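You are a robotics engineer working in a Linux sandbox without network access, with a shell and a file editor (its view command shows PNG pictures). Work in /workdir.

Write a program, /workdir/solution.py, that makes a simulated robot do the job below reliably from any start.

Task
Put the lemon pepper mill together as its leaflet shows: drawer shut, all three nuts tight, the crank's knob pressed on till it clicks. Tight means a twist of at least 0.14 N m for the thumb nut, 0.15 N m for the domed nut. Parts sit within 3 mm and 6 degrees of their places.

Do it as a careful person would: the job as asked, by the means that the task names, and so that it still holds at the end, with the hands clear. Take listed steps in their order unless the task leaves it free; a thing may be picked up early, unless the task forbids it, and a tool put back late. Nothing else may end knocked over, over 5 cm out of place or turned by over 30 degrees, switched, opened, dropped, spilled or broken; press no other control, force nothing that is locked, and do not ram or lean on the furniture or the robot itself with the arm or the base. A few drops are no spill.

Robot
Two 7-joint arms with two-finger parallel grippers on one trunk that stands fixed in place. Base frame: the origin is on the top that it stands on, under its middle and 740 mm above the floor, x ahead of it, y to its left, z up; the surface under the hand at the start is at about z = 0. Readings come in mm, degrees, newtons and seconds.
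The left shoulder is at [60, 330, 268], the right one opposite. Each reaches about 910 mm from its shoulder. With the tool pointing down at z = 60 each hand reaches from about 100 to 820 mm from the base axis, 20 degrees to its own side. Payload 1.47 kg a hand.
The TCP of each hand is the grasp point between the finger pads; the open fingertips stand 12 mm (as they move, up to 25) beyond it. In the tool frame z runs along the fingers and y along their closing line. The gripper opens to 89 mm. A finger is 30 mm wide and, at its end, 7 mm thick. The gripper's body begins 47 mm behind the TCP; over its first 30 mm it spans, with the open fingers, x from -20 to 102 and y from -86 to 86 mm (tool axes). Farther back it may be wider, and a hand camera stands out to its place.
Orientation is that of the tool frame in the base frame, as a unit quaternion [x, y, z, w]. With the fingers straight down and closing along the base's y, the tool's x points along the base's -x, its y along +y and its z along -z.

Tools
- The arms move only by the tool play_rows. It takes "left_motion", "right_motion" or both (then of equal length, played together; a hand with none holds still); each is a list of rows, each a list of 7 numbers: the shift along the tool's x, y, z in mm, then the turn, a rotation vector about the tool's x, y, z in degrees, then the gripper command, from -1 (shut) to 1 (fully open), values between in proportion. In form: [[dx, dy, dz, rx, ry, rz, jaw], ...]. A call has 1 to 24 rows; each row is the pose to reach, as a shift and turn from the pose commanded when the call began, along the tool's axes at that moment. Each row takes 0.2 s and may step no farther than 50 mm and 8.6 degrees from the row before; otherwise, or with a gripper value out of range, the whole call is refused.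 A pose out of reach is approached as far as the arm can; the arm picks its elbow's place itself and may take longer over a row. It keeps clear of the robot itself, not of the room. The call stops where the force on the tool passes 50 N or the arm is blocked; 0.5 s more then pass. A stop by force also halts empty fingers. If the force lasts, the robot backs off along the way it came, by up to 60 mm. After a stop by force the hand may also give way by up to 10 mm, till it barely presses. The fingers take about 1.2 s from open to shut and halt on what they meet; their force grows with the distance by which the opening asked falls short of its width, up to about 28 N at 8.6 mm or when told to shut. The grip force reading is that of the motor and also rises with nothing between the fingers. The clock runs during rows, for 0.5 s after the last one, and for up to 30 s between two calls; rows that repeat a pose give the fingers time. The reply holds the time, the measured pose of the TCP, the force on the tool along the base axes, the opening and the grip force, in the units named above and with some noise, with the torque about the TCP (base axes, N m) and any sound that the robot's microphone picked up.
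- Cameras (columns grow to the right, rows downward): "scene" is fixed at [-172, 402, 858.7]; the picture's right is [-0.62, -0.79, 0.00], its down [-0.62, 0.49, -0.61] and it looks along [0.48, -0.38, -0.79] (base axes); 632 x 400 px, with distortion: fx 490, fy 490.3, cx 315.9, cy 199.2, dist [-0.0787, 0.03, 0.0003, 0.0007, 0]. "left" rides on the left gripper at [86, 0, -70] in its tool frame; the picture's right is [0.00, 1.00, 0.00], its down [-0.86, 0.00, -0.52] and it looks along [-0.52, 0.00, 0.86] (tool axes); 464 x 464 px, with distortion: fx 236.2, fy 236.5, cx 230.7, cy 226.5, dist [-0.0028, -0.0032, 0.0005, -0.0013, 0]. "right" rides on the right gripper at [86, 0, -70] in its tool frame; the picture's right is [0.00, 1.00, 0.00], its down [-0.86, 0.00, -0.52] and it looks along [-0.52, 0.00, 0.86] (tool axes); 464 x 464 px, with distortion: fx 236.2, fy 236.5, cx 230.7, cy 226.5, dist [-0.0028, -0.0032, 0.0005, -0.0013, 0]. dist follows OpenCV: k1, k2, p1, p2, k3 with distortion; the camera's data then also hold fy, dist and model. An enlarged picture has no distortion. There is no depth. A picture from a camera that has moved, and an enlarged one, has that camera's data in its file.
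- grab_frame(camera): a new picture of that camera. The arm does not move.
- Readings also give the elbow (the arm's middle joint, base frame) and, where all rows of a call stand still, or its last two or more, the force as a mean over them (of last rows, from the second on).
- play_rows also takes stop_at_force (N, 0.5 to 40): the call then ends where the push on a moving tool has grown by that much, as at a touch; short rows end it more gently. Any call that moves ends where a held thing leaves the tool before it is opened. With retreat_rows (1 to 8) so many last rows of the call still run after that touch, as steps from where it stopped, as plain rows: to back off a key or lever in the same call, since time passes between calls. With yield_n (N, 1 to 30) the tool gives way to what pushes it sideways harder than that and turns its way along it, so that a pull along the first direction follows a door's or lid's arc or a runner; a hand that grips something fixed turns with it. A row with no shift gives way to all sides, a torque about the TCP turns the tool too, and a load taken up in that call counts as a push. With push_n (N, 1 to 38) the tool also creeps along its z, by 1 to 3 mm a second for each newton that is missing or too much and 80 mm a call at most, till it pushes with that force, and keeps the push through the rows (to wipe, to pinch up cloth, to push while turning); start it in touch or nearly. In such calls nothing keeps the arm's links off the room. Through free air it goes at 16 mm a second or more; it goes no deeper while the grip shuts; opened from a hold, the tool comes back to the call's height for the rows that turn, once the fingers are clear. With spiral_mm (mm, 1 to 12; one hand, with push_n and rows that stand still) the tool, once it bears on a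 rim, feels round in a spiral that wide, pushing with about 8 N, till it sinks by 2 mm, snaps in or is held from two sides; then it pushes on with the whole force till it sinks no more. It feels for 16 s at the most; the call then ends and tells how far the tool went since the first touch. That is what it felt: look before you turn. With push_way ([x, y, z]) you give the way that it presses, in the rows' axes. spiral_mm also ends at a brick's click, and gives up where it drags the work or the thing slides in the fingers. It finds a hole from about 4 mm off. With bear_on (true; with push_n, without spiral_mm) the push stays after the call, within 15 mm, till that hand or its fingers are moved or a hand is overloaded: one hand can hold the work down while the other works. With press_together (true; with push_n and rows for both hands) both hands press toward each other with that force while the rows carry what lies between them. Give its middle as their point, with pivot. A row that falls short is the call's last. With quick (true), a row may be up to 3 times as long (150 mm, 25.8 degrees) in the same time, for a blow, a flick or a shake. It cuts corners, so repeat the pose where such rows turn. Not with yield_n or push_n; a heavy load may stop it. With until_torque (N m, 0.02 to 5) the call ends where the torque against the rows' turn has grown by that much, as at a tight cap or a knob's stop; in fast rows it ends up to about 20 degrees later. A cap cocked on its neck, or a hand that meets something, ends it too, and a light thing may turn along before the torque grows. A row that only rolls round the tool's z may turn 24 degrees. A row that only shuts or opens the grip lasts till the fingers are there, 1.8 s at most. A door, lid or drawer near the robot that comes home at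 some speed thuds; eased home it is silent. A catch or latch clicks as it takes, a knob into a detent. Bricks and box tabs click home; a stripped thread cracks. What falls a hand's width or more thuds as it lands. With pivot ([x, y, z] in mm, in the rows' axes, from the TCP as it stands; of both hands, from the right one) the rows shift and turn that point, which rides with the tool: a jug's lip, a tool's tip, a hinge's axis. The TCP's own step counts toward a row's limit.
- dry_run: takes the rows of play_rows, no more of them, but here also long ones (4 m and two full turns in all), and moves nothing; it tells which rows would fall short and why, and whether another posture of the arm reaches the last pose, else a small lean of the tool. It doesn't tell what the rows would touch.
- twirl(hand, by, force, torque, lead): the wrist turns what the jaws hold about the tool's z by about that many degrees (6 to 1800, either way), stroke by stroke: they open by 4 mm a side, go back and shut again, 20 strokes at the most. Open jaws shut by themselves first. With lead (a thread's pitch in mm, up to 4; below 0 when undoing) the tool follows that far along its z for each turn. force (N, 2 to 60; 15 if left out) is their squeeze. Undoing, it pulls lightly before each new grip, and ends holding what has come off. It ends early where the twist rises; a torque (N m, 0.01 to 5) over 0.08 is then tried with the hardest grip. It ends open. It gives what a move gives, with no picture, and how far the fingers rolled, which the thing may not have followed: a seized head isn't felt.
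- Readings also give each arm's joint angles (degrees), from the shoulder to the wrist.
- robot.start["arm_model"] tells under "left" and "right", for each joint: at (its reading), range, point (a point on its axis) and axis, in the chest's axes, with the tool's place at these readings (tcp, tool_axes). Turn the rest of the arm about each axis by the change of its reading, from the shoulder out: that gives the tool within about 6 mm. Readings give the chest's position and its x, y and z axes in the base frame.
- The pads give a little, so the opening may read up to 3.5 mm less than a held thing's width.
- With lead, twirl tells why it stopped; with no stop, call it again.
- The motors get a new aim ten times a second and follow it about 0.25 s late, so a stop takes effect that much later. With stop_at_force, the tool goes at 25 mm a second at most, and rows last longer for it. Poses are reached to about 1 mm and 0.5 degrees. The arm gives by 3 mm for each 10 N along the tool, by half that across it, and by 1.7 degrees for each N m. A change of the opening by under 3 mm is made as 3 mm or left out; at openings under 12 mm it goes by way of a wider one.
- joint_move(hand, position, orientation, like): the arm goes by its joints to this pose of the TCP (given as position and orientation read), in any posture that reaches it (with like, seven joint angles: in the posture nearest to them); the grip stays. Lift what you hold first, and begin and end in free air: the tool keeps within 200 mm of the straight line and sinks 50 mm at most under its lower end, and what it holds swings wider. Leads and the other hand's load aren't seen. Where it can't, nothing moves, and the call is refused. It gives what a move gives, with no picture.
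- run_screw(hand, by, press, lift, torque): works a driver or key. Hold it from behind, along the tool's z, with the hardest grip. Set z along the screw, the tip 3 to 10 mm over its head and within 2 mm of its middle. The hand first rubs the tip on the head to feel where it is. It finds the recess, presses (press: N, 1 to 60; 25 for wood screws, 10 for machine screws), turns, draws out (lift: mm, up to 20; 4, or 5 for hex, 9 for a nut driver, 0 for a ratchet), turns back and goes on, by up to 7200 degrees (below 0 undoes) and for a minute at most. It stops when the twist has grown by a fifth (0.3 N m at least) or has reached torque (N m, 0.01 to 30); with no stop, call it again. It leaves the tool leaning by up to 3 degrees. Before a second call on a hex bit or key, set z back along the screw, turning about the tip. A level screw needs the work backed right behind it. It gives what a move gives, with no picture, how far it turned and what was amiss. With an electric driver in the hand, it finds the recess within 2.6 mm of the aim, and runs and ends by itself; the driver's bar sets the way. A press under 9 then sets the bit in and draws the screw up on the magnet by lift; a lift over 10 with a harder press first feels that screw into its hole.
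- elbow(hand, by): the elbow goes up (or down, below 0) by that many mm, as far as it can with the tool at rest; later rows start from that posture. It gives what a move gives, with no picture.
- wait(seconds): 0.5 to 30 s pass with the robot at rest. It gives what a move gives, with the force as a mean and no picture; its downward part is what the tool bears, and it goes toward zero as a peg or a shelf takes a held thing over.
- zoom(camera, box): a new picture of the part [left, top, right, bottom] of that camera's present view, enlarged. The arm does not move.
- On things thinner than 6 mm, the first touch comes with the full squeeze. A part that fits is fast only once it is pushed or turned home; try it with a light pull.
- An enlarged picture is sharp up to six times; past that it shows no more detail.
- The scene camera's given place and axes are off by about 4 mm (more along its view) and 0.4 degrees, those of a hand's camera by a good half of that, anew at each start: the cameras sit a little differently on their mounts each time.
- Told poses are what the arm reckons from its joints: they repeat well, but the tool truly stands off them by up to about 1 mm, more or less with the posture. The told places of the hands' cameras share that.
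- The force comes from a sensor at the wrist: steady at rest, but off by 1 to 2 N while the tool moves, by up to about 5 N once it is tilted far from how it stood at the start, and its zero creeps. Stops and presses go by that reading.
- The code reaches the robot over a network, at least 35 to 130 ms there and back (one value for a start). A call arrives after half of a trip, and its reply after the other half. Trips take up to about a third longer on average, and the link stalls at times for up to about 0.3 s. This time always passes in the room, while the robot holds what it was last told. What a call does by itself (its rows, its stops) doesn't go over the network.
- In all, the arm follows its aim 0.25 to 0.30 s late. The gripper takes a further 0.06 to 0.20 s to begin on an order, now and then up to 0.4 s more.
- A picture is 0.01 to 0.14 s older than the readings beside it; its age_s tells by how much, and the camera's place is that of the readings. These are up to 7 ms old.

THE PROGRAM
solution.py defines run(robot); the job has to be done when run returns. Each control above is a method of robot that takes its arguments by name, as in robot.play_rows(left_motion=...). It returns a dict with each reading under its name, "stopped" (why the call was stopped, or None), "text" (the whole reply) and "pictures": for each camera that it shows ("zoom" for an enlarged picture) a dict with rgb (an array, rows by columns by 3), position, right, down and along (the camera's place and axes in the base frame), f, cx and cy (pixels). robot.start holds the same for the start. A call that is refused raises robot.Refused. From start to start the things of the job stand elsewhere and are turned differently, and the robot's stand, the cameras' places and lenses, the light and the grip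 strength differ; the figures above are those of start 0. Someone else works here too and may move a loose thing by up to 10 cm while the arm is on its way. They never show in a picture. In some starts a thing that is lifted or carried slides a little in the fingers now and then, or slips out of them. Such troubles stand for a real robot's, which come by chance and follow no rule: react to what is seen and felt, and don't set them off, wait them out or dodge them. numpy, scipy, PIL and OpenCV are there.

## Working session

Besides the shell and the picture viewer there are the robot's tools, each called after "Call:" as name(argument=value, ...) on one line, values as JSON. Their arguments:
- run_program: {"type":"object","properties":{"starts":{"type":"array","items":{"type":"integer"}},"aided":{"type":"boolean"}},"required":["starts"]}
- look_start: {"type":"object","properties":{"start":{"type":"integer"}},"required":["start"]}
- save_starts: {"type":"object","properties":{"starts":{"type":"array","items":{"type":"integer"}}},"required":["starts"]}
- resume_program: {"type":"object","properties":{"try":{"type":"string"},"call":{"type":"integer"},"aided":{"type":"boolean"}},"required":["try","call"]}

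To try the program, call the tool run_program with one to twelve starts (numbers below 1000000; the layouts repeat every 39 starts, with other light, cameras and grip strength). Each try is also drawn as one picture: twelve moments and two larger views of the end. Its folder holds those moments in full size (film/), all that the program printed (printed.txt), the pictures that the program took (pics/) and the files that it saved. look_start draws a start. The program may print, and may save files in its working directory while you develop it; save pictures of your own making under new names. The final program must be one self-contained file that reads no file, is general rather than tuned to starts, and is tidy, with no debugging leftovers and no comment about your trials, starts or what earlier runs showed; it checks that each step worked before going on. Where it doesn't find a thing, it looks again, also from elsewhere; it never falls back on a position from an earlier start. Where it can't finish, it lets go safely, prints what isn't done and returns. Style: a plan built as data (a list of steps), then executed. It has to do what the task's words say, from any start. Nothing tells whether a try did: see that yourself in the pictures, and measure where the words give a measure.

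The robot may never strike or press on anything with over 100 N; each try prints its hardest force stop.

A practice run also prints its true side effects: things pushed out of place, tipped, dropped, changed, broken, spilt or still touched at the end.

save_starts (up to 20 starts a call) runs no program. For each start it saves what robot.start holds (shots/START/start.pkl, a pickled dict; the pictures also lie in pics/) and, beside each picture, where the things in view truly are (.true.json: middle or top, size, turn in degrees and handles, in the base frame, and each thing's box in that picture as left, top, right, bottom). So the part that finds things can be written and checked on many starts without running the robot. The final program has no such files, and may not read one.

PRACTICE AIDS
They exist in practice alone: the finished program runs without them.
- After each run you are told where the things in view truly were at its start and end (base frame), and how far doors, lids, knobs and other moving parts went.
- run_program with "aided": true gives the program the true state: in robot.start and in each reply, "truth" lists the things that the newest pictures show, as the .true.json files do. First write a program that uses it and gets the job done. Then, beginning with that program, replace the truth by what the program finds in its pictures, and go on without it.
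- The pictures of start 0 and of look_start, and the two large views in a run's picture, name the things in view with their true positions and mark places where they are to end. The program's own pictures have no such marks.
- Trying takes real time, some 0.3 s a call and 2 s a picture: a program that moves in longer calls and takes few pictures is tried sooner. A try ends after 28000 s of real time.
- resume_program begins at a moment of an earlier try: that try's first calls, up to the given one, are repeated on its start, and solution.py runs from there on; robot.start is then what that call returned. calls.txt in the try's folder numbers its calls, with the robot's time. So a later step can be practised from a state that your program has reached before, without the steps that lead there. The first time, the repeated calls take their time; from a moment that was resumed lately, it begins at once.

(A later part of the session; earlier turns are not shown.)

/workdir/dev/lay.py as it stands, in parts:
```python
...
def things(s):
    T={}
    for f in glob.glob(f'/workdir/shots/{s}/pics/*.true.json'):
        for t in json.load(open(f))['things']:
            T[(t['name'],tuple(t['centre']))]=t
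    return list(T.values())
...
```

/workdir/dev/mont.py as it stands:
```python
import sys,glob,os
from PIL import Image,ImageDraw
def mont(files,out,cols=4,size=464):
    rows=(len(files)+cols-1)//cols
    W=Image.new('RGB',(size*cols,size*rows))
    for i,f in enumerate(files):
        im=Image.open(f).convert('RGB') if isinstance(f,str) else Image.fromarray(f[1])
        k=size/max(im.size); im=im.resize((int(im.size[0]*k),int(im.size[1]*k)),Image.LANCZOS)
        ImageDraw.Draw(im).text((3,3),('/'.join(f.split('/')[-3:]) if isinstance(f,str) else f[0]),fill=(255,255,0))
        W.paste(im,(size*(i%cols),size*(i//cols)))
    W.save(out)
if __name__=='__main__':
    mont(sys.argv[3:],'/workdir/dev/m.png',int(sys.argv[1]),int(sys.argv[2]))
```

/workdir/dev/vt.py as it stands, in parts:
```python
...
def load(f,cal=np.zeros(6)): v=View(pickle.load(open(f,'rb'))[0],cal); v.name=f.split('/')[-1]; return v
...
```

```bash
cd /workdir && cat src/30_vision.py src/50_hand.py
```

```text
# ---------------------------------------------------------------- measuring in pictures

class View:
    """An undistorted picture and the pose of the camera that took it."""

    def __init__(self, picture, told, mount_error):
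        self.rgb = picture["rgb"]
        self.focal = picture["f"]
        self.middle = np.array([picture["cx"], picture["cy"]])
        self.told = told
        self.correct(mount_error)
        red, green, blue = cv2.split(np.log(self.rgb.astype(np.float32) + 12))
        self.tones = cv2.merge([cv2.GaussianBlur((red + green + blue) / 3, (0, 0), 0.9),
                                cv2.GaussianBlur(red - green, (0, 0), 1.2),
                                cv2.GaussianBlur(blue - green, (0, 0), 1.2)])

    def correct(self, mount_error):
        self.camera = self.told @ Pose(mount_error[:3], turned(mount_error[3:]))

    def project(self, points):
        seen = (points - self.camera.at) @ self.camera.axes
        return self.middle + self.focal * seen[..., :2] / np.maximum(seen[..., 2:], 1.0)

    def shows(self, pixels, border=3):
        return ((pixels > border) & (pixels < np.array(self.rgb.shape[1::-1]) - 1 - border)).all(-1)

    def sample(self, pixels):
        """Brightness, redness and blueness (all logarithmic) at an array of rows of pixels."""
        return cv2.remap(self.tones, pixels.astype(np.float32), None, cv2.INTER_LINEAR,
                         borderMode=cv2.BORDER_REPLICATE)

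    def scale(self, point):
        """Pixels for each mm at a point."""
        return self.focal / max(1.0, (point - self.camera.at) @ self.camera.axes[:, 2])

    def nearest_edges(self, edges, reach):
        """For each sample of the edges: the best edge within reach (pixels), its normal, whether there is one."""
        pixels = self.project(edges)
        spot, along = pixels[:, 0], pixels[:, 1] - pixels[:, 0]
        along /= np.linalg.norm(along, axis=1, keepdims=True) + 1e-9
        normal = along[:, ::-1] * [1, -1]
        steps = np.arange(-np.ceil(reach) - 1.5, np.ceil(reach) + 1.6, 0.5)
        track = spot[:, None] + steps[None, :, None] * normal[:, None]
        tones = sum(self.sample(track + k * along[:, None]) for k in (-2, 0, 2)) / 3
        slope = np.linalg.norm((tones[:, 4:] - tones[:, :-4]) * TONE_WEIGHTS, axis=2)
        before, here, after, steps = slope[:, :-2], slope[:, 1:-1], slope[:, 2:], steps[3:-3]
        worth = ((here >= before) & (here > after) & (here > 0.05)) * np.sqrt(here) * np.exp(-0.5 * (steps / reach) ** 2)
        best = np.arange(len(spot)), worth.argmax(1)
        found = (worth[best] > 0) & self.shows(spot)
        bend = np.minimum(before[best] - 2 * here[best] + after[best], -1e-6)
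        offset = np.where(found, steps[best[1]] + 0.25 * (before[best] - after[best]) / bend, 0)
        return spot + offset[:, None] * normal, normal, found


TONE_WEIGHTS = np.array([1.0, 2.0, 1.2], np.float32)


def fit(views, model, spread, reach):
    """Find the values for which model(values), a list of edges for each view, lies on the pictures' edges.

    The values start at zero and are expected within their spread; reach is the search range in mm.
    Returns them with the share of the samples that ended on an edge.
    """
    stiffness = 1 / np.array(spread, float) ** 2
    values = np.zeros(len(spread))
    scales = [view.scale(edges[:, 0].mean(0)) for view, edges in zip(views, model(values))]
    for span in np.geomspace(reach, 0.4, 6):
        shown = model(values)
        reaches = [max(2.0, span * scale) for scale in scales]
        hits = [view.nearest_edges(edges, r) for view, edges, r in zip(views, shown, reaches)]
        goal, normal, found = (np.concatenate(column) for column in zip(*hits))
        slack = np.concatenate([np.full(len(edges), r / 3) for edges, r in zip(shown, reaches)])

        def misses(trial):
            pixels = [view.project(edges[:, 0]) for view, edges in zip(views, model(trial))]
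            return ((np.concatenate(pixels) - goal) * normal).sum(1)

        miss = misses(values)
        slopes = np.stack([(misses(values + 0.01 * unit) - miss) / 0.01 for unit in np.eye(len(values))], 1)
        change = np.zeros(len(values))
        for soft in (3, 3, 2, 2, 1, 1, 1, 1):
            weighted = slopes.T * found / (1 + ((miss + slopes @ change) / (soft * slack)) ** 2) ** 2
            change = -np.linalg.solve(weighted @ slopes + np.diag(stiffness), weighted @ miss + stiffness * values)
        values = values + change
    inside = np.concatenate([view.shows(view.project(edges[:, 0])) for view, edges in zip(views, model(values))])
    on_edge = found & (np.abs(misses(values)) < 2 * slack)
    return values, on_edge.sum() / max(inside.sum(), 0.5 * len(inside))


def fit_upright(views, edges, guess, reach=4.0, turning=True):
    """The pose of an upright part at a known height, and how well it fits."""
    def pose(values):
        return guess @ flat(values[0], values[1], 0, values[2])

    values, quality = fit(views, lambda v: [pose(v).carry(edges)] * len(views), [5, 5, 10 if turning else 1e-3], reach)
    return pose(values), quality


def fit_mount(views, edges, guess):
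    """The error of the camera's mount, from pictures of one upright part taken from several sides."""
    def model(values):
        for view in views:
            view.correct(values[3:])
        return [(guess @ flat(values[0], values[1], 0, values[2])).carry(edges)] * len(views)

    values, quality = fit(views, model, [5, 5, 5, 2, 2, 2, 0.25, 0.25, 0.25], 9.0)
    return values[3:], guess @ flat(values[0], values[1], 0, values[2]), quality


# ---------------------------------------------------------------- a hand

FULL_OPENING = 89.0
CAMERA_MOUNT = Pose(np.array([85.6, 0.0, -70.0]), turned([0, -31.13, 0]) @ turned([0, 0, 90]))
WRIST_BEHIND, WRIST_ASIDE = 247.0, 76.0
MOST_ROLL = 158.0


def fingertip(opening):
    """How far the fingertips stand beyond the TCP; they swing on links of 55 mm."""
    return float(np.sqrt(55 ** 2 - (opening / 2 - 8.9) ** 2) - 29.8)


def gripper_points(opening):
    """Points on the outside of the gripper and its camera, in the tool's frame."""
    half, tip = opening / 2, fingertip(opening)
    knuckle = 52 + 0.39 * opening
    blocks = [((-16, 16), (half, half + 7), (tip - 40, tip)),
              ((-9, 9), (half + 14, half + 14), (tip - 40, tip - 9)),
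              ((-15, 15), (half + 18, half + 18), (tip - 50, tip - 39)),
              ((-7, 7), (half + 20, half + 36), (tip - 50, tip - 50)),
              ((-7, 7), (half + 36, knuckle), (-35 - 0.15 * opening,) * 2),
              ((-24, 24), (0, 51), (-40, -40)),
              ((-38, 38), (0, 51), (-110, -110)),
              ((-58, -34), (0, 16), (-78, -78)),
              ((-58, -58), (0, 16), (-118, -118)),
              ((40, 70), (0, 7), (-80, -80)),
              ((72, 100), (0, 15), (-54, -54)),
              ((107, 107), (0, 15), (-80, -70))]
    points = np.concatenate([
        np.stack(np.meshgrid(*[np.linspace(a, b, 1 + int(np.ceil((b - a) / 9))) for a, b in block]), -1).reshape(-1, 3)
        for block in blocks] + [circle(0, 0, z, 48, 8, (0, 180))[:, 0] for z in (-160, -220, -290)])
    return np.concatenate([points, points * [1, -1, 1]])


class Hand:
    """One arm with its gripper and camera."""

    def __init__(self, robot, side):
        self.robot, self.side = robot, side
        self.model = robot.start["arm_model"][side]
        self.chest = np.array(robot.start["chest position"], float)
        self.shoulder = self.chest + self.model["point"][0]
        self.mount_error = np.zeros(6)
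        self.calibrated = False
        self.jaw = 1.0
        self.note(robot.start)

    # readings

    def note(self, reply, aim=None):
        """Take the readings of a reply, and keep track of the commanded pose, which is not among them."""
        def reading(name):
            return reply[f"{self.side}_{name}"]

        self.pose = Pose(np.array(reading("position"), float), Rotation.from_quat(reading("orientation")).as_matrix())
        self.force, self.torque = np.array(reading("force"), float), np.array(reading("torque"), float)
        self.opening, self.joints = reading("gripper_width"), np.array(reading("joint angles"), float)
        self.stopped, self.text = reply["stopped"], reply["text"]
        trace(self)  # DEV
        if aim is None or self.stopped:
            self.aim, self.readings = self.pose, 1
        else:
            self.aim = aim

    def rest(self, seconds=0.5):
        self.note(self.robot.wait(seconds=seconds), self.aim)

    # reach

    def roll_at(self, pose):
        """The angle of the last joint in the plain posture: 0 with the camera away from the shoulder."""
        return wrap(bearing(pose.carry([0, 0, -WRIST_BEHIND]) - self.shoulder) - 180 - pose.yaw)

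    def stretch_at(self, pose):
        """The distance from the shoulder to the wrist."""
        way = pose.carry([0, 0, -WRIST_BEHIND]) - self.shoulder
        along = way @ pose.axes[:, 2]
        return float(np.hypot(along, length(way - along * pose.axes[:, 2]) - WRIST_ASIDE))

    def reaches(self, pose):
        return 148 < self.stretch_at(pose) < 636 and abs(self.roll_at(pose)) < MOST_ROLL

    def forward(self, joints):
        """The tool's pose at these joint angles, and its motion for each degree of each joint."""
        link, points, axes = Pose(self.chest, np.eye(3)), [], []
        for angle, zero, point, axis in zip(joints, self.model["at"], self.model["point"], self.model["axis"]):
            points.append(link.carry(point))
            axes.append(link.axes @ axis)
            turn = turned(np.multiply(axis, angle - zero))
            link = link @ Pose(point - turn @ point, turn)
        tool = link @ Pose(np.array(self.model["tcp"]), np.array(self.model["tool_axes"]).T)
        return tool, np.vstack([np.radians(np.cross(axes, tool.at - np.array(points))).T, np.array(axes).T])

    def plain_posture(self, pose):
        """Joint angles for a pose with the elbow up and the arm in one upright plane."""
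        swing = bearing(pose.at - self.shoulder) * np.sign(self.model["axis"][0][2])
        joints = np.array([swing, -20, 0, 120, 0, 80, self.roll_at(pose)])
        for _ in range(30):
            tool, motion = self.forward(joints)
            motion[:, 2] = 0
            error = np.concatenate([pose.at - tool.at, turn_of(pose.axes @ tool.axes.T)])
            step = motion.T @ np.linalg.solve(motion @ motion.T + 0.01 * np.eye(6), error)
            joints = joints + step * min(1.0, 15 / (np.abs(step).max() + 1e-9))
        return joints

    # motion

    def rows(self, poses):
        back = self.aim.inverse()
        steps = [back @ pose for pose in poses]
        return {f"{self.side}_motion": [[*map(float, s.at), *map(float, turn_of(s.axes)), self.jaw] for s in steps]}

    def can_follow(self, poses):
        return "fall short" not in self.robot.dry_run(**self.rows(poses))["text"]

    def play(self, poses, **options):
        """One call through these poses, a row each."""
        self.note(self.robot.play_rows(**self.rows(poses), **options), None if "push_n" in options else poses[-1])

    def follow(self, corners, stride=36.0, turn=8.0, **options):
        """Go through the poses on straight lines. Returns False if the motion was stopped."""
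        poses, last = [], self.aim
        for corner in corners:
            angle = length(turn_of(last.axes.T @ corner.axes))
            count = int(np.ceil(max(length(corner.at - last.at) / stride, angle / turn, 0.01)))
            poses += [last.toward(corner, (k + 1) / count) for k in range(count)]
            last = corner
        for first in range(0, len(poses), 24):
            self.play(poses[first:first + 24], **options)
            if self.stopped:
                return False
            if length(self.pose.at - self.aim.at) > 12 or length(turn_of(self.pose.axes.T @ self.aim.axes)) > 4:
                self.aim, self.readings = self.pose, 1
                raise Trouble(f"the {self.side} arm fell short of its pose")
        return True

    def move(self, *corners, **options):
        """Go through free air."""
        if not self.follow(corners, **options):
            raise Trouble(f"the {self.side} hand was stopped: {self.stopped}")
        self.readings = min(self.readings + 1, 4)
        far = length(self.pose.at - self.aim.at) > 2
        self.aim = self.aim.toward(self.pose, 1 if far else 1 / self.readings)

    def settle(self, pose, within=0.35):
        """Come to rest as near to a pose as the joints' friction allows."""
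        for attempt in range(6):
            self.move(*([pose.raised(1.5)] if attempt else []), pose, stride=12)
            if length((self.pose.at - pose.at)[:2]) < within:
                return

    def feel(self, pose, force=4.0, stride=4.0):
        """Go toward a pose till something is met. Returns whether something was."""
        return not self.follow([pose], stride=stride, stop_at_force=force)

    def swing(self, pose):
        """Go to a pose in free air by the joints, ending in the plain posture."""
        quaternion = Rotation.from_matrix(pose.axes).as_quat()
        self.note(self.robot.joint_move(hand=self.side, position=pose.at.tolist(), orientation=quaternion.tolist(),
                                        like=self.plain_posture(pose).tolist()), pose)

    def open_to(self, opening):
        self.jaw = float(np.clip(2 * opening / FULL_OPENING - 1, -1, 1))
        self.play([self.aim])

    # pictures

    def picture(self, box):
        """An enlarged picture of a part of the camera's view, taken at rest."""
        self.rest()
        reply = self.robot.zoom(camera=self.side, box=[float(side) for side in box])
        shot = reply["pictures"]["zoom"]
        axes = Rotation.from_matrix(np.array([shot["right"], shot["down"], shot["along"]]).T).as_matrix()
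        told = Pose(self.pose.at + axes @ CAMERA_MOUNT.axes.T @ CAMERA_MOUNT.at, axes)
        keep(self, reply, told)  # DEV
        return View(shot, told, self.mount_error)

    def look_at(self, points, margin=10.0):
        """An enlarged picture of these points with a margin (mm) round them."""
        lens = self.robot.start["pictures"][self.side]
        size = min(lens["rgb"].shape[:2])
        camera = self.pose @ CAMERA_MOUNT @ Pose(self.mount_error[:3], np.eye(3))
        seen = camera.inverse().carry(np.reshape(points, (-1, 3)))
        depth = np.maximum(seen[:, 2:], 20)
        pixels = [lens["cx"], lens["cy"]] + lens["f"] * seen[:, :2] / depth
        low, high = np.clip(pixels.min(0), 0, size), np.clip(pixels.max(0), 0, size)
        half = np.clip((high - low).max() / 2 + lens["f"] * margin / depth.mean(), size / 12, size / 2 - 8)
        middle = np.clip((low + high) / 2, half, size - half)
        return self.picture([*(middle - half), *(middle + half)])
```

```bash
cd /workdir && cat src/95_dev.py src/96_truth.py src/x_survey.py
```

```text
import pickle, sys
np.set_printoptions(precision=2, suppress=True, linewidth=200)
COUNT = [0, 0]
def caller():
    f = sys._getframe(2); names = []
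    while f and f.f_code.co_name != 'run' and len(names) < 7:
        names.append(f.f_code.co_name); f = f.f_back
    return [n for n in names if n not in ('note', 'play', 'picture', 'look_at', '<lambda>', '<listcomp>')]
def trace(h):
    ex = [l for l in h.text.split('\n') if not l.startswith(('left_', 'right_', 'chest')) and 'joints allow' not in l]
    with open('trace.txt', 'a') as f:
        print(ex[0], h.side[0], '<'.join(caller()[:4]), h.pose.at, 'yaw %.1f' % h.pose.yaw, 'F', h.force, 'T', h.torque, 'w', h.opening, 'j', h.joints.round().astype(int), ' | '.join(ex[1:]), file=f)
def keep(h, reply, told):
    COUNT[0] += 1
    name = 'v%03d_%s' % (COUNT[0], caller()[0] if caller() else 'x')
    with open('trace.txt', 'a') as f: print('PIC', name, file=f)
    pickle.dump(dict(shot=reply['pictures']['zoom'], told=(told.at, told.axes), err=h.mount_error, truth=reply.get('truth'), tool=(h.pose.at, h.pose.axes), opening=h.opening, side=h.side), open(name + '.pkl', 'wb'))
def log(*a):
    with open('trace.txt', 'a') as f: print('##', *a, file=f)
def ps(p): return '%s yaw %.1f tilt %.1f' % (p.at, p.yaw, p.tilt)


KINDS = {'mill box': BOX, 'mill drawer': DRAWER, 'ring burr': RING, 'burr shaft': SHAFT, 'copper hopper': HOPPER, 'setting collar': COLLAR, 'crank': CRANK, 'thumb nut': THUMB_NUT, 'domed nut': DOMED_NUT, 'crank knob': KNOB}
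def true_pose(t):
    p = flat(t['centre'][0], t['centre'][1], t['foot_top_z'][0], t['yaw'])
    if t['name'] == 'mill drawer': p = p @ flat(0, -29)
    if t['name'] == 'crank': p = p @ flat(-35, 0)
    return p
def start_things():
    import os, glob, json
    s = int(os.getcwd().split('start')[-1].split('_')[0]) % 39
    T = {}
    for f in glob.glob(f'/workdir/shots/{s}/pics/*.true.json'):
        for t in json.load(open(f))['things']: T[(t['name'], tuple(t['centre']))] = t
    return list(T.values())
def truth(robot, *names, camera='scene'):
    T = robot.grab_frame(camera=camera).get('truth') or []
    for t in T:
        if any(n in t['name'] for n in names): log('TRUE', t['name'], true_pose(t).at, t['yaw'], 'tilt', t['tilt'], t['foot_top_z'], {k: v for k, v in t.items() if k not in ('name', 'centre', 'yaw', 'tilt', 'foot_top_z', 'size', 'box')})
def polar(h, az, r, z, roll=0):
    a = np.radians(az); return pointing_down(h.shoulder[0] + r * np.cos(a), h.shoulder[1] + r * np.sin(a), z, az - 180 - roll)
def park_both(H):
    for h in H: h.move(h.aim.at_height(390))
    H[0].move(H[0].aim.shifted([0, max(0, 380 - H[0].aim.at[1]), 0]))
    H[1].move(H[1].aim.shifted([0, min(0, -250 - H[1].aim.at[1]), 0]))
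    for h, p in zip(H, [polar(H[0], 140, 450, 400), polar(H[1], -140, 450, 400)]): h.home = p; park(h)
def via(h, goal, z=250):
    a = h.aim; r0, r1 = h.roll_at(a), h.roll_at(goal); P = [a.at_height(max(z, a.at[2]))]
    for s in np.linspace(0, 1, 7)[1:]:
        q = a.at + s * (goal.at - a.at); P.append(pointing_down(q[0], q[1], max(z, q[2]), bearing(q - h.shoulder) - 180 - (r0 + s * (r1 - r0))))
    h.move(*P, goal)
def calib(h, box):
    views = []; base = bearing(box.at - h.shoulder) - 180
    for roll, z, off in ((-110, 160, 0), (-40, 230, 20), (30, 150, -30), (110, 190, 10)):
        via(h, pointing_down(*box.at[:2], z, base - roll) @ flat(-off), 150)
        views.append(h.look_at(box.carry(BOX.edges[:, 0])))
    err, pose, q = fit_mount(views, BOX.edges, box)
    log('calib', err, ps(pose), q); h.mount_error = err
    for v in views: v.correct(err); p, q = fit_upright([v], BOX.edges, pose); log('  ', ps(p), q)
    return pose
def best_yaw(h, at, yaws):
    return min(yaws, key=lambda y: abs(h.roll_at(pointing_down(at[0], at[1], 50, y))))
def save_state(name, H, **kw):
    pickle.dump(dict(err=[h.mount_error for h in H], jaw=[h.jaw for h in H], kw={k: (v.at, v.axes) for k, v in kw.items()}), open('/workdir/dev/st_%s.pkl' % name, 'wb')); log('SAVED', name)
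def load_state(name, H):
    H[0].robot.start['pictures'] = pickle.load(open('/workdir/shots/0/start.pkl', 'rb'))['pictures']
    d = pickle.load(open('/workdir/dev/st_%s.pkl' % name, 'rb'))
    for h, e, j, p in zip(H, d['err'], d['jaw'], [polar(H[0], 140, 450, 400), polar(H[1], -140, 450, 400)]): h.mount_error = e; h.jaw = j; h.home = p
    return {k: Pose(*v) for k, v in d['kw'].items()}
def xmeasure(h, kind, pose, reach=4.0):
    E = kind.edges
    if kind is KNOB: E = outline([(11, 0), (11, 4), (9.5, 7.2), (13.8, 14.6), (15, 20.3), (15, 27.2), (12, 32.2), (5, 34.4)], pose.inverse().carry((h.pose @ CAMERA_MOUNT).at), 50)
    v = h.look_at(pose.carry(E[:, 0])); p, q = fit_upright([v], E, pose, reach, turning=kind.symmetry > 0)
    log('measure', kind.name, ps(p), 'q %.2f' % q, 'moved', p.at - pose.at); return p
def xpick(h, kind, pose, yaws=None, hold=None, z=250):
    hold = hold or kind.hold
    at = pose.carry([*hold.at, 0]); rel = best_yaw(h, at, [pose.yaw + y for y in (yaws or hold.yaws)]) - pose.yaw
    G = pointing_down(*hold.at, hold.tips + fingertip(hold.width), rel)
    up = kind.height + 12 - hold.tips
    via(h, (pose @ G).raised(up), z); h.open_to(hold.width + hold.spare)
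    pose = xmeasure(h, kind, pose)
    h.move((pose @ G).raised(up)); log('met', h.feel((pose @ G).raised(1.5), 5)); h.settle(pose @ G); h.open_to(0)
    pose = xmeasure(h, kind, pose, 2.0)
    return h.pose.inverse() @ pose

def park(h):
    sg = 1 if h.side == 'left' else -1
    h.move(h.aim.at_height(max(h.aim.at[2], 300)))
    h.swing(polar(h, sg * 30, 330, 400)); h.swing(polar(h, sg * 85, 400, 400)); h.swing(h.home)
def unpark(h):
    sg = 1 if h.side == 'left' else -1
    h.swing(polar(h, sg * 60, 350, 400)); h.swing(polar(h, sg * -10, 300, 350))
def xinsert(robot, h, kind, held, box, place, mouth, off=(0, 0), z=250, sym=None, force=4):
    sym = sym or kind.symmetry or 15
    k = min(range(0, 360, int(sym)), key=lambda a: abs(h.roll_at(box @ place @ flat(0, 0, 0, a) @ held.inverse())))
    place = place @ flat(0, 0, 0, k)
    def tool(dz): return box @ place @ flat(off[0], off[1], dz) @ held.inverse()
    def where(): return ps((box @ place).inverse() @ h.pose @ held)
    via(h, tool(mouth + 40), z)
    p = xmeasure(h, kind, h.pose @ held, 2); log('in hand', ps(h.pose.inverse() @ p), 'was', ps(held))
    xmeasure(h, BOX, box)
    h.move(tool(mouth + 8)); h.settle(tool(mouth + 2.5)); log(where())
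    met = h.feel(tool(mouth - 3), force, 1); log('mouth', met, where())
    if met:
        h.play([h.aim] * 3, push_n=4, spiral_mm=3); log('spiral', where())
    met = h.feel(tool(-3), force, 2); log('seat', met, where())
    return tool, where
def xcrank(h, guess):
    v = h.look_at(guess.carry(CRANK.edges[:, 0])); E = joined(CRANK.edges[54:], circle(72, 0, 23, 2.4, 16))
    def pose(x): return guess @ flat(x[0], x[1], 0, x[2]) @ pitched(x[3])
    x, q = fit([v], lambda x: [pose(x).carry(E)], [1, 1, 5, 3], 4); p = pose(x); log('crank', ps(p), q, 'pin', p.carry([72, 0, 23])); return p
def run(robot):
    H=[Hand(robot,'left'),Hand(robot,'right')]
    def polar(h,az,r,z,roll=0):
        a=np.radians(az); return pointing_down(h.shoulder[0]+r*np.cos(a),h.shoulder[1]+r*np.sin(a),z,az-180-roll)
    for h in H: h.move(h.aim.at_height(390))
    H[0].move(H[0].aim.shifted([0,max(0,380-H[0].aim.at[1]),0]))
    H[1].move(H[1].aim.shifted([0,min(0,-250-H[1].aim.at[1]),0]))
    park=[polar(H[0],60,330,380),polar(H[1],-25,310,400)]
    for h,p in zip(H,park): h.swing(p)
    for h,p,S in zip(H,park,([(90,300),(55,300),(55,540),(30,470),(15,300),(-5,440),(-25,300),(-35,470),(-65,300)],[(-5,310),(25,430),(35,300),(45,500),(70,300)])):
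        for az,r in S:
            q=polar(h,az,r,350); mid=polar(h,(az+bearing(h.aim.at-h.shoulder))/2,(r+length((h.aim.at-h.shoulder)[:2]))/2,350)
            if not h.can_follow([mid,q]): print('no',h.side,az,r); continue
            h.move(mid,q); h.picture([101,0,361,260])
        h.swing(p)
```

```bash
cd /workdir && cat src/x_drawer.py src/x_4.py src/x_7.py src/x_8.py; cat dev/L.py dev/lay.py dev/tr.sh
```

```text
def run(robot):
    H=[Hand(robot,'left'),Hand(robot,'right')]; park_both(H)
    T={t['name']:true_pose(t) for t in start_things()}
    h=H[0]; unpark(h); boxl=calib(h,T['mill box']); park(h)
    h=H[1]; unpark(h); box=calib(h,T['mill box'])
    held=xpick(h,DRAWER,T['mill drawer'],yaws=[90])
    log('held',ps(held))
    def tool(y,z): return box@flat(0,-48+y,8+z)@held.inverse()
    via(h,tool(-96,60),110); truth(robot,'drawer')
    xmeasure(h,DRAWER,h.pose@held,2)
    h.feel(tool(-96,2.5)); h.settle(tool(-86,2.5)); save_state('a',H,box=box,boxl=boxl,held=held)
    log('ledge',h.feel(tool(-86,-3),3,0.4)); h.rest(); z=(box.inverse()@h.pose@held).at[2]-8; log('z',z); truth(robot,'drawer','box')
    h.settle(tool(-86,z+0.9)); log(ps(box.inverse()@h.pose@held))
    met=h.feel(tool(-78,z+0.9),3,0.5); log('mouth',met,ps(box.inverse()@h.pose@held))
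    if not met:
        met=h.feel(tool(-39,z+0.6),4,2); log('in',met,ps(box.inverse()@h.pose@held))
    truth(robot,'drawer','box')
    if met: return
    h.open_to(68); h.move(h.aim.raised(50)); truth(robot,'drawer','box')
    yaw=h.aim.yaw
    def push(y,z): return pointing_down(*box.carry([0,-48-26-16+y,z]),yaw)
    h.move(push(-48,90)); h.open_to(0); h.feel(push(-48,38)); 
    log('push',h.feel(push(-4,38),4,2),ps(box.inverse()@h.pose)); truth(robot,'drawer','box')
    log('push',h.feel(push(4,38),3,.5),ps(box.inverse()@h.pose)); truth(robot,'drawer','box')
    h.move(push(-10,38),push(-10,160)); xmeasure(h,BOX,box)
    save_state('b',H,box=box,boxl=boxl)
def run(robot):
    H=[Hand(robot,'left'),Hand(robot,'right')]; S=load_state('c',H); box=S['box']
    N=[true_pose(t) for t in start_things() if t['name']=='thumb nut']
    h=H[0]; box=S['boxl']
    for nut,x,off in zip(N,(62,-62),(0,1.5)):
        held=xpick(h,THUMB_NUT,nut,z=200,hold=Hold((0,0),(0,90,180,270),22,6))
        place=flat(x,0,78)
        y=best_yaw(h,box.carry([x,0,0]),[box.yaw,box.yaw+180]); k=y-(box@place@held.inverse()).yaw; place=place@flat(0,0,0,k)
        def tool(dz): return box@place@flat(off,0,dz)@held.inverse()
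        def where(): return ps((box@place).inverse()@h.pose@held)
        via(h,tool(40),200); xmeasure(h,THUMB_NUT,h.pose@held,2)
        h.settle(tool(13)); h.look_at(box.carry([[x,0,78],[x,0,110]]))
        log('met',h.feel(tool(2),3,.6),where()); truth(robot,'box','thumb')
        if (h.pose@held).at[2]>85.5:
            h.play([h.aim] * 3, push_n=3, spiral_mm=3); log('spiral', where()); truth(robot,'box','thumb')
        h.follow([h.aim@flat(0,0,.2,60)],turn=15); log(where()); truth(robot,'box','thumb')
        h.open_to(29); p=xmeasure(h,THUMB_NUT,(h.pose@held).at_height(84),2); c=pointing_down(*p.at[:2],84+6+25.7,y); h.settle(c); z=0
        h.move(c@flat(0,0,0,-65),turn=23)
        for i in range(22):
            h.open_to(0)
            ok=h.follow([c@flat(0,0,z+.36,65)],turn=13,until_torque=0.07)
            if not ok: break
            z+=.36; h.open_to(29); h.move(c@flat(0,0,z,-65),turn=23)
        h.rest(); log(h.torque); truth(robot,'box','thumb')
        h.open_to(29); h.move(c@flat(0,0,z,-45),turn=23); h.rest(); log('zero',h.torque); h.open_to(0)
        for i in range(14):
            h.follow([h.aim@flat(0,0,0,4)],turn=2); h.rest(); log(h.pose.yaw,h.torque,h.force); truth(robot,'thumb')
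            if abs(h.torque[2])>.25: break
        h.open_to(29)
        h.move(h.aim.raised(60)); box=xmeasure(h,BOX,box); truth(robot,'box','thumb')
    save_state('d',H,box=box,boxl=box)
def run(robot):
    H=[Hand(robot,'left'),Hand(robot,'right')]; S=load_state('e',H)
    T={t['name']:true_pose(t) for t in start_things()}
    h,o=H; box=S['box']; h.jaw=-1; o.jaw=-1
    cc=np.array([289.4,41.9]); b=bearing(cc-o.shoulder[:2])
    y0=bearing(cc-h.shoulder[:2])-180
    def stop(d,lean,r,z=128):
        head=b+d; u=np.array([np.cos(np.radians(head)),np.sin(np.radians(head))])
        return pointing_down(*(cc-r*u),z,head+(0 if lean>0 else 180),lean)@flat(0,0,-24.5)
    c=pointing_down(*cc,167.5,y0); z=0
    for i in range(4):
        h.open_to(32); h.move(c@flat(0,0,z,-45),turn=23); h.open_to(0)
        ok=h.follow([c@flat(0,0,z,45)],turn=2,until_torque=0.2); truth(robot,'crank','domed','shaft','box',camera='left'); o.rest(); log(o.force)
    h.open_to(32); h.move(h.aim.raised(50)); xmeasure(h,DOMED_NUT,box@flat(0,0,138));  o.look_at(box.carry([[30,30,160],[-30,-30,110]]))
    o.move(stop(40,60,110)); o.look_at(box.carry([[30,30,160],[-30,-30,110]])); o.move(stop(40,60,200,230)); truth(robot,'crank','domed','shaft','box',camera='left')
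    o.swing(polar(o,10,330,350)); park(o)
def run(robot):
    H=[Hand(robot,'left'),Hand(robot,'right')]; S=load_state('e',H)
    T={t['name']:true_pose(t) for t in start_things()}
    h,o=H; box=S['box']; h.jaw=-.3; o.jaw=-1
    g=flat(290,41,126,-70)@pitched(4)
    h.move(pointing_down(*g.carry([60,0,0])[:2],210,110)); cr=xcrank(h,g)
    held=xpick(h,KNOB,T['crank knob'],z=230)
    place=flat(*cr.carry([72,0,23]))
    k=min(range(0,360,15),key=lambda a:abs(wrap((place@flat(0,0,0,a)@held.inverse()).yaw-110))); place=place@flat(0,0,0,k)
    def tool(dz): return place@flat(0,0,dz)@held.inverse()
    def where(): return ps(place.inverse()@h.pose@held)
    via(h,tool(30),230); h.settle(tool(3)); h.look_at(place.carry([[20,20,-20],[-20,-20,30]]))
    log('met',h.feel(tool(-16),3,.7),where()); truth(robot,'crank','shaft','box',camera='left')
    for f in (5,10,15,20,26):
        h.play([h.aim]*6,push_n=f); log(f,where()); truth(robot,'crank','shaft','box',camera='left')
        if 'click' in h.text: break
    h.look_at(place.carry([[20,20,-20],[-20,-20,30]]))
    for k in range(6):
        h.follow([h.aim.raised(2)],stride=1); log(where()); truth(robot,'crank','shaft',camera='left')
        if h.force[2]<-1.5: break
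    h.open_to(42); h.move(h.pose.raised(50)); truth(robot,'crank','shaft','box','domed',camera='left'); h.look_at(box.carry([[80,80,120],[-80,-80,120]]))
import glob,sys,pickle,re,os
sys.path.insert(0,'/workdir/dev')
from mont import mont
exec(''.join(open(f).read() for f in sorted(glob.glob('/workdir/src/[0-9]*.py'))))
def log(*a):
    if VERBOSE: print('##',*a)
VERBOSE=False
def loadv(f,err=None):
    d=pickle.load(open(f,'rb')); v=View(d['shot'],Pose(*d['told']),d['err'] if err is None else err); v.d=d; v.name='/'.join(f.split('/')[-2:])[:-4]; v.tool=Pose(*d['tool']); return v
def rundir(n): return sorted(glob.glob('/workdir/runs/%03d_*'%int(n)))[0]
def over(v,edges,col=(255,0,0)):
    im=cv2.resize(v.rgb,None,fx=2,fy=2,interpolation=cv2.INTER_CUBIC)
    for p in v.project(edges[:,0]):
        if abs(p).max()<1e4: cv2.circle(im,tuple(int(a) for a in np.round((p*2+.5)*16)),28,col,-1,cv2.LINE_AA,4)
    return (v.name,im)
if __name__=='__main__':
    cols,size=int(sys.argv[1]),int(sys.argv[2])
    mont([(v.name,v.rgb) for v in map(loadv,sys.argv[3:])],'/workdir/dev/m.png',cols,size)
import pickle,json,glob,numpy as np
def things(s):
    T={}
    for f in glob.glob(f'/workdir/shots/{s}/pics/*.true.json'):
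        for t in json.load(open(f))['things']:
            T[(t['name'],tuple(t['centre']))]=t
    return list(T.values())
if __name__=='__main__':
  ab={'mill box':'BOX','mill drawer':'DRW','ring burr':'ring','burr shaft':'shaft','copper hopper':'hop','setting collar':'col','crank':'crk','thumb nut':'tn','domed nut':'dn','crank knob':'knob','leaflet':'LF'}
  for s in range(40):
    d=pickle.load(open(f'shots/{s}/start.pkl','rb'))
    am=d['arm_model']
    print(s,'L',np.round(d['left_position']).astype(int),'R',np.round(d['right_position']).astype(int),'sh',am['left']['point'][0],am['right']['point'][0],d['chest position'],'cam',d['pictures']['scene']['position'].round(), d['pictures']['scene']['f'],d['pictures']['left']['f'],d['pictures']['left']['rgb'].shape)
    print('    ',' '.join(f"{ab.get(t['name'],t['name'])}({t['centre'][0]:.0f},{t['centre'][1]:.0f}"+(f",y{t['yaw']:.0f}" if t['name'] in('mill box','mill drawer','leaflet') else '')+(f",z{t['foot_top_z'][0]}" if t['foot_top_z'][0] else '')+(f",tilt{t['tilt']}" if t['tilt'] else '')+")" for t in sorted(things(s),key=lambda t:t['name'])))
#!/bin/bash
# show trace of newest (or given) run without joints
d=$(ls -d /workdir/runs/${1:-[0-9]}* | tail -1); echo $d
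sed -E 's/ j \[[^]]*\]//; s/follow<//; s/  +/ /g' $d/trace.txt | grep -v ' rest<\| __init__' | cut -c1-${2:-260}
```

View /workdir/start0/pics/000_scene.png

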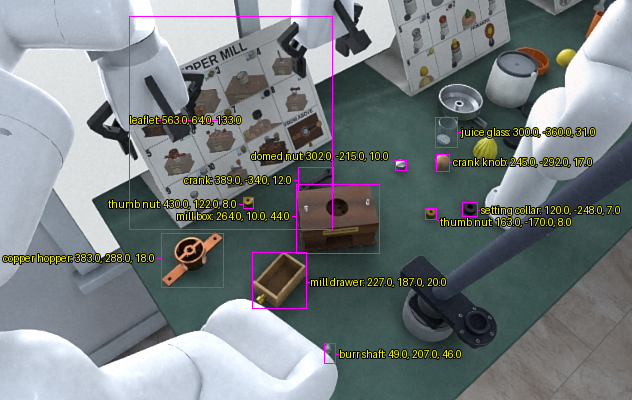

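```bash
cd /workdir && python3 dev/lay.py | grep -v '^[0-9]' | head -39 | nl -v0 | sed 's/juice glass/GL/; s/  */ /g' | cut -c1-330; python3 -c "
import sys; sys.path.insert(0,'dev')
from lay import things
for t in things(0): print(t)
" | cut -c1-260
```

```text
 0	 shaft(49,207) hop(383,288) crk(389,-34) knob(245,-292) dn(302,-215) GL(300,-360) LF(563,64,y-89) BOX(264,10,y-121) DRW(227,187,y-165) ring(211,342) col(120,-248) tn(163,-170) tn(430,122)
 1	 shaft(274,230) hop(293,400) crk(404,-64) knob(303,-41) dn(431,-150) GL(350,-310) large cone(260,-360) LF(581,116,y-92) BOX(372,94,y-115) DRW(404,297,y95) ring(224,-35) col(297,-180) tn(293,-124) tn(130,-246)
 2	 shaft(194,299) hop(433,210) crk(172,-187) knob(238,-69) dn(112,22) GL(350,-360) LF(606,69,y-93) BOX(361,25,y-62) DRW(307,224,y-6) ring(226,218) col(478,-230) tn(172,76) tn(363,-101)
 3	 shaft(356,381) hop(407,611) crk(428,454) knob(504,288) dn(294,240) GL(350,90) juicer base(331,-175) LF(597,564,y-92) LF(609,-175,y-90) BOX(248,512,y71) DRW(250,743,y69) ring(142,654) col(439,288) spouted juice bowl(388,-25) tn(277,331) tn(374,166)
 4	 shaft(418,250) hop(366,353) crk(280,-44) knob(348,-178) dn(220,-190) GL(300,-360) LF(559,50,y-90) BOX(364,93,y72) DRW(78,195,y-60) ring(155,73) col(387,-39) tn(213,-293) tn(415,-163)
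 5	 shaft(364,261) hop(387,394) crk(208,-3) knob(303,-198) dn(356,170) GL(350,-260) LF(603,149,y-92) BOX(379,66,y-8) DRW(240,368,y-147) ring(223,104) col(105,-59) spouted juice bowl(388,-375) tn(428,204) tn(395,-111)
 6	 shaft(329,508) hop(567,446) crk(283,221) knob(361,49) dn(376,-93) GL(350,-210) LF(613,144,y-89) BOX(392,175,y93) DRW(159,448,y132) ring(312,386) col(457,47) tn(153,265) tn(221,-72)
 7	 shaft(452,801) hop(393,639) crk(250,205) knob(400,459) dn(110,435) drip coaster(240,-50) GL(350,90) juicer base(331,-175) large cone(260,40) BOX(257,496,y107) DRW(209,708,y125) ring(73,656) col(356,361) spouted juice bowl(388,-25) tn(459,401) tn(402,298)
 8	 shaft(179,358) hop(351,245) crk(354,-123) knob(238,6) dn(108,0) GL(300,-360) LF(559,83,y-93) BOX(351,58,y107) DRW(212,181,y174) ring(98,74) col(127,-88) tn(31,119) tn(273,-68)
 9	 shaft(169,333) hop(309,348) crk(109,84) knob(377,-109) dn(277,-186) GL(300,-310) LF(559,100,y-90) BOX(328,101,y105) DRW(159,-77,y30) ring(68,203) col(200,73) tn(253,-55) tn(71,-146)
 10	 shaft(269,496) hop(423,580) crk(369,151) knob(120,174) dn(189,-26) drip coaster(240,-250) GL(350,-110) large cone(260,-160) LF(606,202,y-90) BOX(334,323,y93) DRW(166,483,y-63) ring(197,295) col(232,26) spouted juice bowl(388,-225) tn(184,377) tn(344,36)
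 11	 shaft(278,407) hop(357,336) crk(209,-43) knob(337,-122) dn(101,-133) GL(350,-260) large cone(260,-310) LF(599,154,y-91) BOX(370,104,y101) DRW(208,248,y-31) ring(237,91) col(277,-232) spouted juice bowl(388,-375) tn(365,-25) tn(283,-70)
 12	 shaft(303,102) hop(283,257) crk(77,-107) knob(178,-22) dn(181,-160) GL(300,-360) LF(563,34,y-90) BOX(347,-5,y-171) DRW(144,89,y-93) ring(380,157) col(8,-196) tn(277,-205) tn(239,-113)
 13	 shaft(217,297) hop(401,333) crk(296,-155) knob(376,-222) dn(311,-200) GL(300,-360) LF(536,-28,y-87) BOX(300,56,y92) DRW(150,40,y-139) ring(174,186) col(286,-81) tn(203,-117) tn(141,-59)
 14	 shaft(473,207) hop(282,297) crk(479,-174) knob(254,215) dn(242,-22) GL(350,-260) LF(614,147,y-91) BOX(356,102,y-85) DRW(145,38,y67) ring(189,156) col(363,-33) tn(261,162) tn(148,-72)
 15	 shaft(289,229) hop(375,291) crk(218,65) knob(165,-252) dn(406,-71) GL(300,-310) large cone(210,-360) LF(559,100,y-90) BOX(347,101,y-84) DRW(83,180,y36) ring(223,417) col(87,-53) tn(267,-44) tn(403,-187)
 16	 shaft(213,286) hop(435,334) crk(338,-133) knob(427,172) dn(386,-235) GL(350,-310) large cone(260,-360) LF(609,99,y-89) BOX(338,28,y-27) DRW(224,374,y73) ring(364,209) col(169,-167) tn(176,-233) tn(108,103)
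 17	 shaft(367,140) hop(388,266) crk(376,-139) knob(373,-249) dn(148,124) GL(350,-360) large cone(260,-410) LF(603,80,y-93) BOX(388,21,y-86) DRW(209,-4,y11) ring(270,242) col(180,-174) spouted juice bowl(388,-475) tn(282,42) tn(293,-97)
 18	 shaft(335,523) hop(432,531) crk(411,70) knob(318,41) dn(489,102) drip coaster(240,-250) GL(350,-110) large cone(260,-160) LF(618,282,y-90) BOX(356,237,y-65) DRW(146,490,y71) ring(239,371) col(428,-38) spouted juice bowl(388,-225) tn(245,316) tn(210,160)
 19	 shaft(267,-12) hop(412,182) crk(121,85) knob(286,54) dn(165,-83) GL(300,-360) LF(562,57,y-90) BOX(335,-168,y24) DRW(244,207,y-149) ring(195,310) col(112,-89) tn(226,-349) tn(178,-17)
 20	 shaft(286,410) hop(440,484) crk(429,111) knob(211,137) dn(265,89) GL(350,-110) large cone(260,-160) LF(605,291,y-89) BOX(305,252,y176) DRW(173,449,y-106) ring(188,601) col(287,-1) spouted juice bowl(388,-225) tn(361,519) tn(424,240)
 21	 shaft(371,355) hop(349,194) crk(290,-177) knob(69,-177) dn(349,-257) GL(300,-360) large cone(210,-410) LF(555,29,y-88) BOX(377,-2,y91) DRW(134,29,y-144) ring(144,165) col(263,53) tn(211,-86) tn(120,-131)
 22	 shaft(306,519) hop(414,513) crk(164,39) knob(356,148) dn(414,242) GL(350,-110) large cone(260,-160) LF(615,304,y-91) BOX(263,285,y-123) DRW(191,452,y-99) col(399,78) spouted juice bowl(388,-225) tn(218,134) tn(292,111)
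 23	 shaft(384,321) hop(350,180) crk(143,-18) knob(162,-143) dn(286,-172) GL(300,-360) large cone(210,-410) LF(560,111,y-90) BOX(342,-38,y-118) DRW(171,208,y-120) ring(326,318) col(232,-221) tn(150,-321) tn(352,99)
 24	 shaft(347,516) hop(403,659) crk(341,118) knob(213,284) dn(343,235) GL(300,-60) large cone(210,-110) LF(543,369,y-92) LF(559,-325,y-90) BOX(349,385,y-72) DRW(157,567,y16) ring(0,562) col(124,51) spouted juice bowl(338,-175) tn(263,168) tn(121,196)
 25	 hop(367,351) crk(454,-127) knob(259,-104) dn(396,-36) GL(350,-210) large cone(260,-260) LF(605,165,y-90) BOX(411,176,y-180) DRW(257,293,y-146) ring(203,132) col(229,-14) spouted juice bowl(388,-325) tn(440,351) tn(223,66)
 26	 shaft(123,68) hop(444,238) crk(193,-35) knob(447,14) dn(453,78) GL(350,-360) LF(609,50,y-90) BOX(342,36,y-89) DRW(183,202,y-41) ring(318,194) col(449,-252) tn(272,-81) tn(197,46)
 27	 shaft(345,319) hop(337,58) crk(378,202) knob(334,-117) dn(98,-14) GL(350,-310) large cone(260,-360) LF(588,85,y-94) BOX(201,78,y104) DRW(233,294,y-76) ring(415,300) col(150,-83) spouted juice bowl(388,-425) tn(60,-129) tn(465,-204)
 28	 shaft(389,451) hop(372,321) crk(143,218) knob(223,163) dn(222,-23) GL(350,-210) LF(604,197,y-90) BOX(351,106,y-107) DRW(217,358,y18) ring(160,472) col(339,-38) tn(122,-6) tn(460,-34)
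 29	 shaft(333,346) hop(438,229) crk(475,-243) knob(204,-271) dn(155,43) GL(350,-310) large cone(260,-360) LF(604,107,y-87) BOX(367,35,y-149) DRW(201,344,y45) ring(215,96) col(199,-59) spouted juice bowl(388,-425) tn(285,-174) tn(283,-112)
 30	 shaft(202,358) hop(312,262) crk(111,-120) knob(243,-210) dn(74,96) GL(300,-360) large cone(210,-410) LF(565,49,y-89) LF(559,-625,y-90) BOX(348,7,y-76) DRW(191,187,y108) ring(212,-92) col(346,-233) spouted juice bowl(338,-475) tn(331,139) tn(124,-238)
 31	 shaft(278,315) hop(356,346) crk(380,-170) knob(205,-62) dn(406,136) GL(300,-310) LF(550,86,y-93) BOX(212,81,y5) DRW(200,198,y90) ring(197,313) col(226,-190) tn(294,-66) tn(85,34)
 32	 shaft(131,656) hop(361,602) crk(439,318) knob(213,256) dn(290,75) drip coaster(240,-150) GL(350,-10) large cone(260,-60) LF(583,302,y-86) BOX(316,405,y-80) DRW(149,498,y-38) ring(241,632) col(297,160) spouted juice bowl(388,-125) tn(366,268) tn(214,33)
 33	 shaft(480,558) hop(180,584) crk(419,159) knob(471,-44) dn(266,374) drip coaster(240,-250) GL(350,-110) large cone(260,-160) LF(611,296,y-88) BOX(387,267,y-4) DRW(209,467,y-98) ring(222,186) col(161,11) spouted juice bowl(388,-225) tn(270,311) tn(289,129)
 34	 shaft(248,236) hop(400,328) crk(440,-77) knob(153,-145) dn(258,-34) GL(350,-310) LF(605,182,y-91) BOX(393,79,y32) DRW(83,163,y179) ring(254,343) col(186,-6) tn(198,-203) tn(354,-70)
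 35	 shaft(232,341) hop(349,518) crk(347,-29) knob(192,136) dn(395,29) GL(300,-160) LF(557,151,y-89) BOX(335,190,y92) DRW(51,487,y-153) ring(173,77) col(110,-85) tn(413,333) tn(104,222)
 36	 shaft(472,316) hop(213,67) crk(264,-163) knob(502,-169) dn(334,-48) GL(350,-310) large cone(260,-360) LF(619,77,y-90) BOX(357,103,y-85) DRW(206,303,y-25) ring(317,291) col(181,-120) spouted juice bowl(388,-425) tn(428,-43) tn(350,-244)
 37	 shaft(289,277) hop(378,224) crk(145,-102) knob(421,-78) dn(375,-27) GL(300,-360) LF(565,43,y-90) BOX(289,43,y-92) DRW(85,182,y53) ring(371,348) col(151,-14) tn(253,-143) tn(245,-75)
 38	 shaft(243,416) hop(387,590) crk(270,120) knob(452,343) dn(133,409) GL(350,-10) juicer base(331,-275) large cone(260,-60) LF(609,-275,y-90) BOX(345,400,y-90) DRW(155,598,y-106) ring(188,480) col(236,353) spouted juice bowl(388,-125) tn(362,266) tn(242,259)
{'name': 'mill box', 'centre': [264.0, 10.0, 44.0], 'size': [156.0, 108.0, 88.0], 'yaw': -121.0, 'tilt': 0, 'foot_top_z': [0.0, 88.0], 'box': [-12, -16, 122, 130]}
{'name': 'mill drawer', 'centre': [227.0, 187.0, 20.0], 'size': [58.0, 110.0, 39.0], 'yaw': -165.0, 'tilt': 0, 'foot_top_z': [0.0, 39.0], 'box': [123, -15, 214, 66]}
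{'name': 'ring burr', 'centre': [211.0, 342.0, 14.0], 'size': [44.0, 44.0, 28.0], 'yaw': 68.0, 'tilt': 0, 'foot_top_z': [0.0, 28.0], 'box': [272, -11, 310, 37]}
{'name': 'burr shaft', 'centre': [49.0, 207.0, 46.0], 'size': [30.0, 30.0, 93.0], 'yaw': -117.0, 'tilt': 0, 'foot_top_z': [0.0, 93.0]}
{'name': 'copper hopper', 'centre': [383.0, 288.0, 18.0], 'size': [146.0, 59.0, 36.0], 'yaw': 102.0, 'tilt': 0, 'foot_top_z': [0.0, 36.0], 'box': [202, 130, 287, 169]}
{'name': 'setting collar', 'centre': [120.0, -248.0, 7.0], 'size': [30.0, 30.0, 14.0], 'yaw': -89.0, 'tilt': 0, 'foot_top_z': [0.0, 14.0]}
{'name': 'crank', 'centre': [389.0, -34.0, 12.0], 'size': [94.0, 24.0, 23.0], 'yaw': -90.0, 'tilt': 0, 'foot_top_z': [0.0, 23.0], 'box': [28, 142, 87, 157]}
{'name': 'thumb nut', 'centre': [163.0, -170.0, 8.0], 'size': [22.0, 22.0, 16.0], 'yaw': 77.0, 'tilt': 0, 'foot_top_z': [0.0, 16.0]}
{'name': 'thumb nut', 'centre': [430.0, 122.0, 8.0], 'size': [22.0, 22.0, 16.0], 'yaw': 110.0, 'tilt': 0, 'foot_top_z': [0.0, 16.0], 'box': [145, 166, 159, 180]}
{'name': 'domed nut', 'centre': [302.0, -215.0, 10.0], 'size': [24.0, 24.0, 20.0], 'yaw': -55.0, 'tilt': 0, 'foot_top_z': [0.0, 20.0]}
{'name': 'crank knob', 'centre': [245.0, -292.0, 17.0], 'size': [30.0, 30.0, 33.0], 'yaw': -117.0, 'tilt': 0, 'foot_top_z': [0.0, 33.0]}
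{'name': 'leaflet', 'centre': [563.0, 64.0, 133.0], 'size': [420.0, 193.0, 265.0], 'yaw': -89.0, 'tilt': 0, 'foot_top_z': [0.0, 265.0], 'box': [-13, 190, 237, 378]}
{'name': 'juice glass', 'centre': [300.0, -360.0, 31.0], 'size': [44.0, 44.0, 62.0], 'yaw': -90.0, 'tilt': 0, 'foot_top_z': [0.0, 62.0]}
```

```bash
cd /workdir && ls runs/010_start0 && python3 dev/L.py 5 380 runs/010_start0/v*.pkl && python3 -c "
import pickle
d=pickle.load(open('shots/0/start.pkl','rb'))
print(d['arm_model'])"
```

```text
calls.txt
film
film.png
pics
printed.txt
solution.py
trace.txt
v001_x.pkl
v002_x.pkl
v003_x.pkl
v004_x.pkl
v005_x.pkl
v006_x.pkl
v007_x.pkl
v008_x.pkl
v009_x.pkl
v010_x.pkl
v011_x.pkl
v012_x.pkl
v013_x.pkl
v014_x.pkl
{'left': {'at': [74.99, -46.02, -40.53, 122.72, -27.98, 94.83, -138.19], 'range': [[-175.0, 175.0], [-116.0, 118.0], [-175.0, 175.0], [-3.0, 181.0], [-175.0, 175.0], [-95.0, 178.0], [-175.0, 175.0]], 'point': [[60.0, 330.0, 0.0], [60.0, 330.0, 0.0], [5.4, 533.7, 203.5], [45.5, 515.7, 232.2], [320.1, 319.6, 329.4], [320.1, 319.6, 329.4], [376.9, 269.0, 232.5]], 'axis': [[0.0, 0.0, -1.0], [0.9659, 0.2589, 0.0], [0.1863, -0.6951, -0.6944], [0.6173, 0.6326, -0.4676], [-0.7437, 0.6631, -0.0848], [0.6655, 0.7464, -0.0001], [-0.0004, 0.0005, 1.0]], 'slides': [False, False, False, False, False, False, False], 'tcp': [377.0, 268.9, 82.7], 'tool_axes': [[-1.0, -0.0017, -0.0004], [-0.0017, 1.0, -0.0005], [0.0004, -0.0005, -1.0]]}, 'right': {'at': [36.78, -8.73, 3.64, 108.81, 0.52, 79.82, -139.76], 'range': [[-175.0, 175.0], [-116.0, 118.0], [-175.0, 175.0], [-3.0, 181.0], [-175.0, 175.0], [-95.0, 178.0], [-175.0, 175.0]], 'point': [[60.0, -330.0, 0.0], [60.0, -330.0, 0.0], [24.4, -356.6, 289.6], [63.9, -322.9, 297.6], [331.0, -95.6, 313.8], [331.0, -95.6, 313.8], [389.1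, -46.4, 216.9]], 'axis': [[0.0, 0.0, 1.0], [-0.5988, 0.8009, 0.0], [-0.1215, -0.0909, 0.9884], [-0.6478, 0.7617, -0.0096], [0.7511, 0.6365, -0.1754], [-0.6466, 0.7628, -0.0007], [0.0015, 0.0004, -1.0]], 'slides': [False, False, False, False, False, False, False], 'tcp': [389.3, -46.3, 67.1], 'tool_axes': [[-1.0, -0.0008, -0.0015], [-0.0008, 1.0, 0.0004], [0.0015, 0.0004, -1.0]]}}
```

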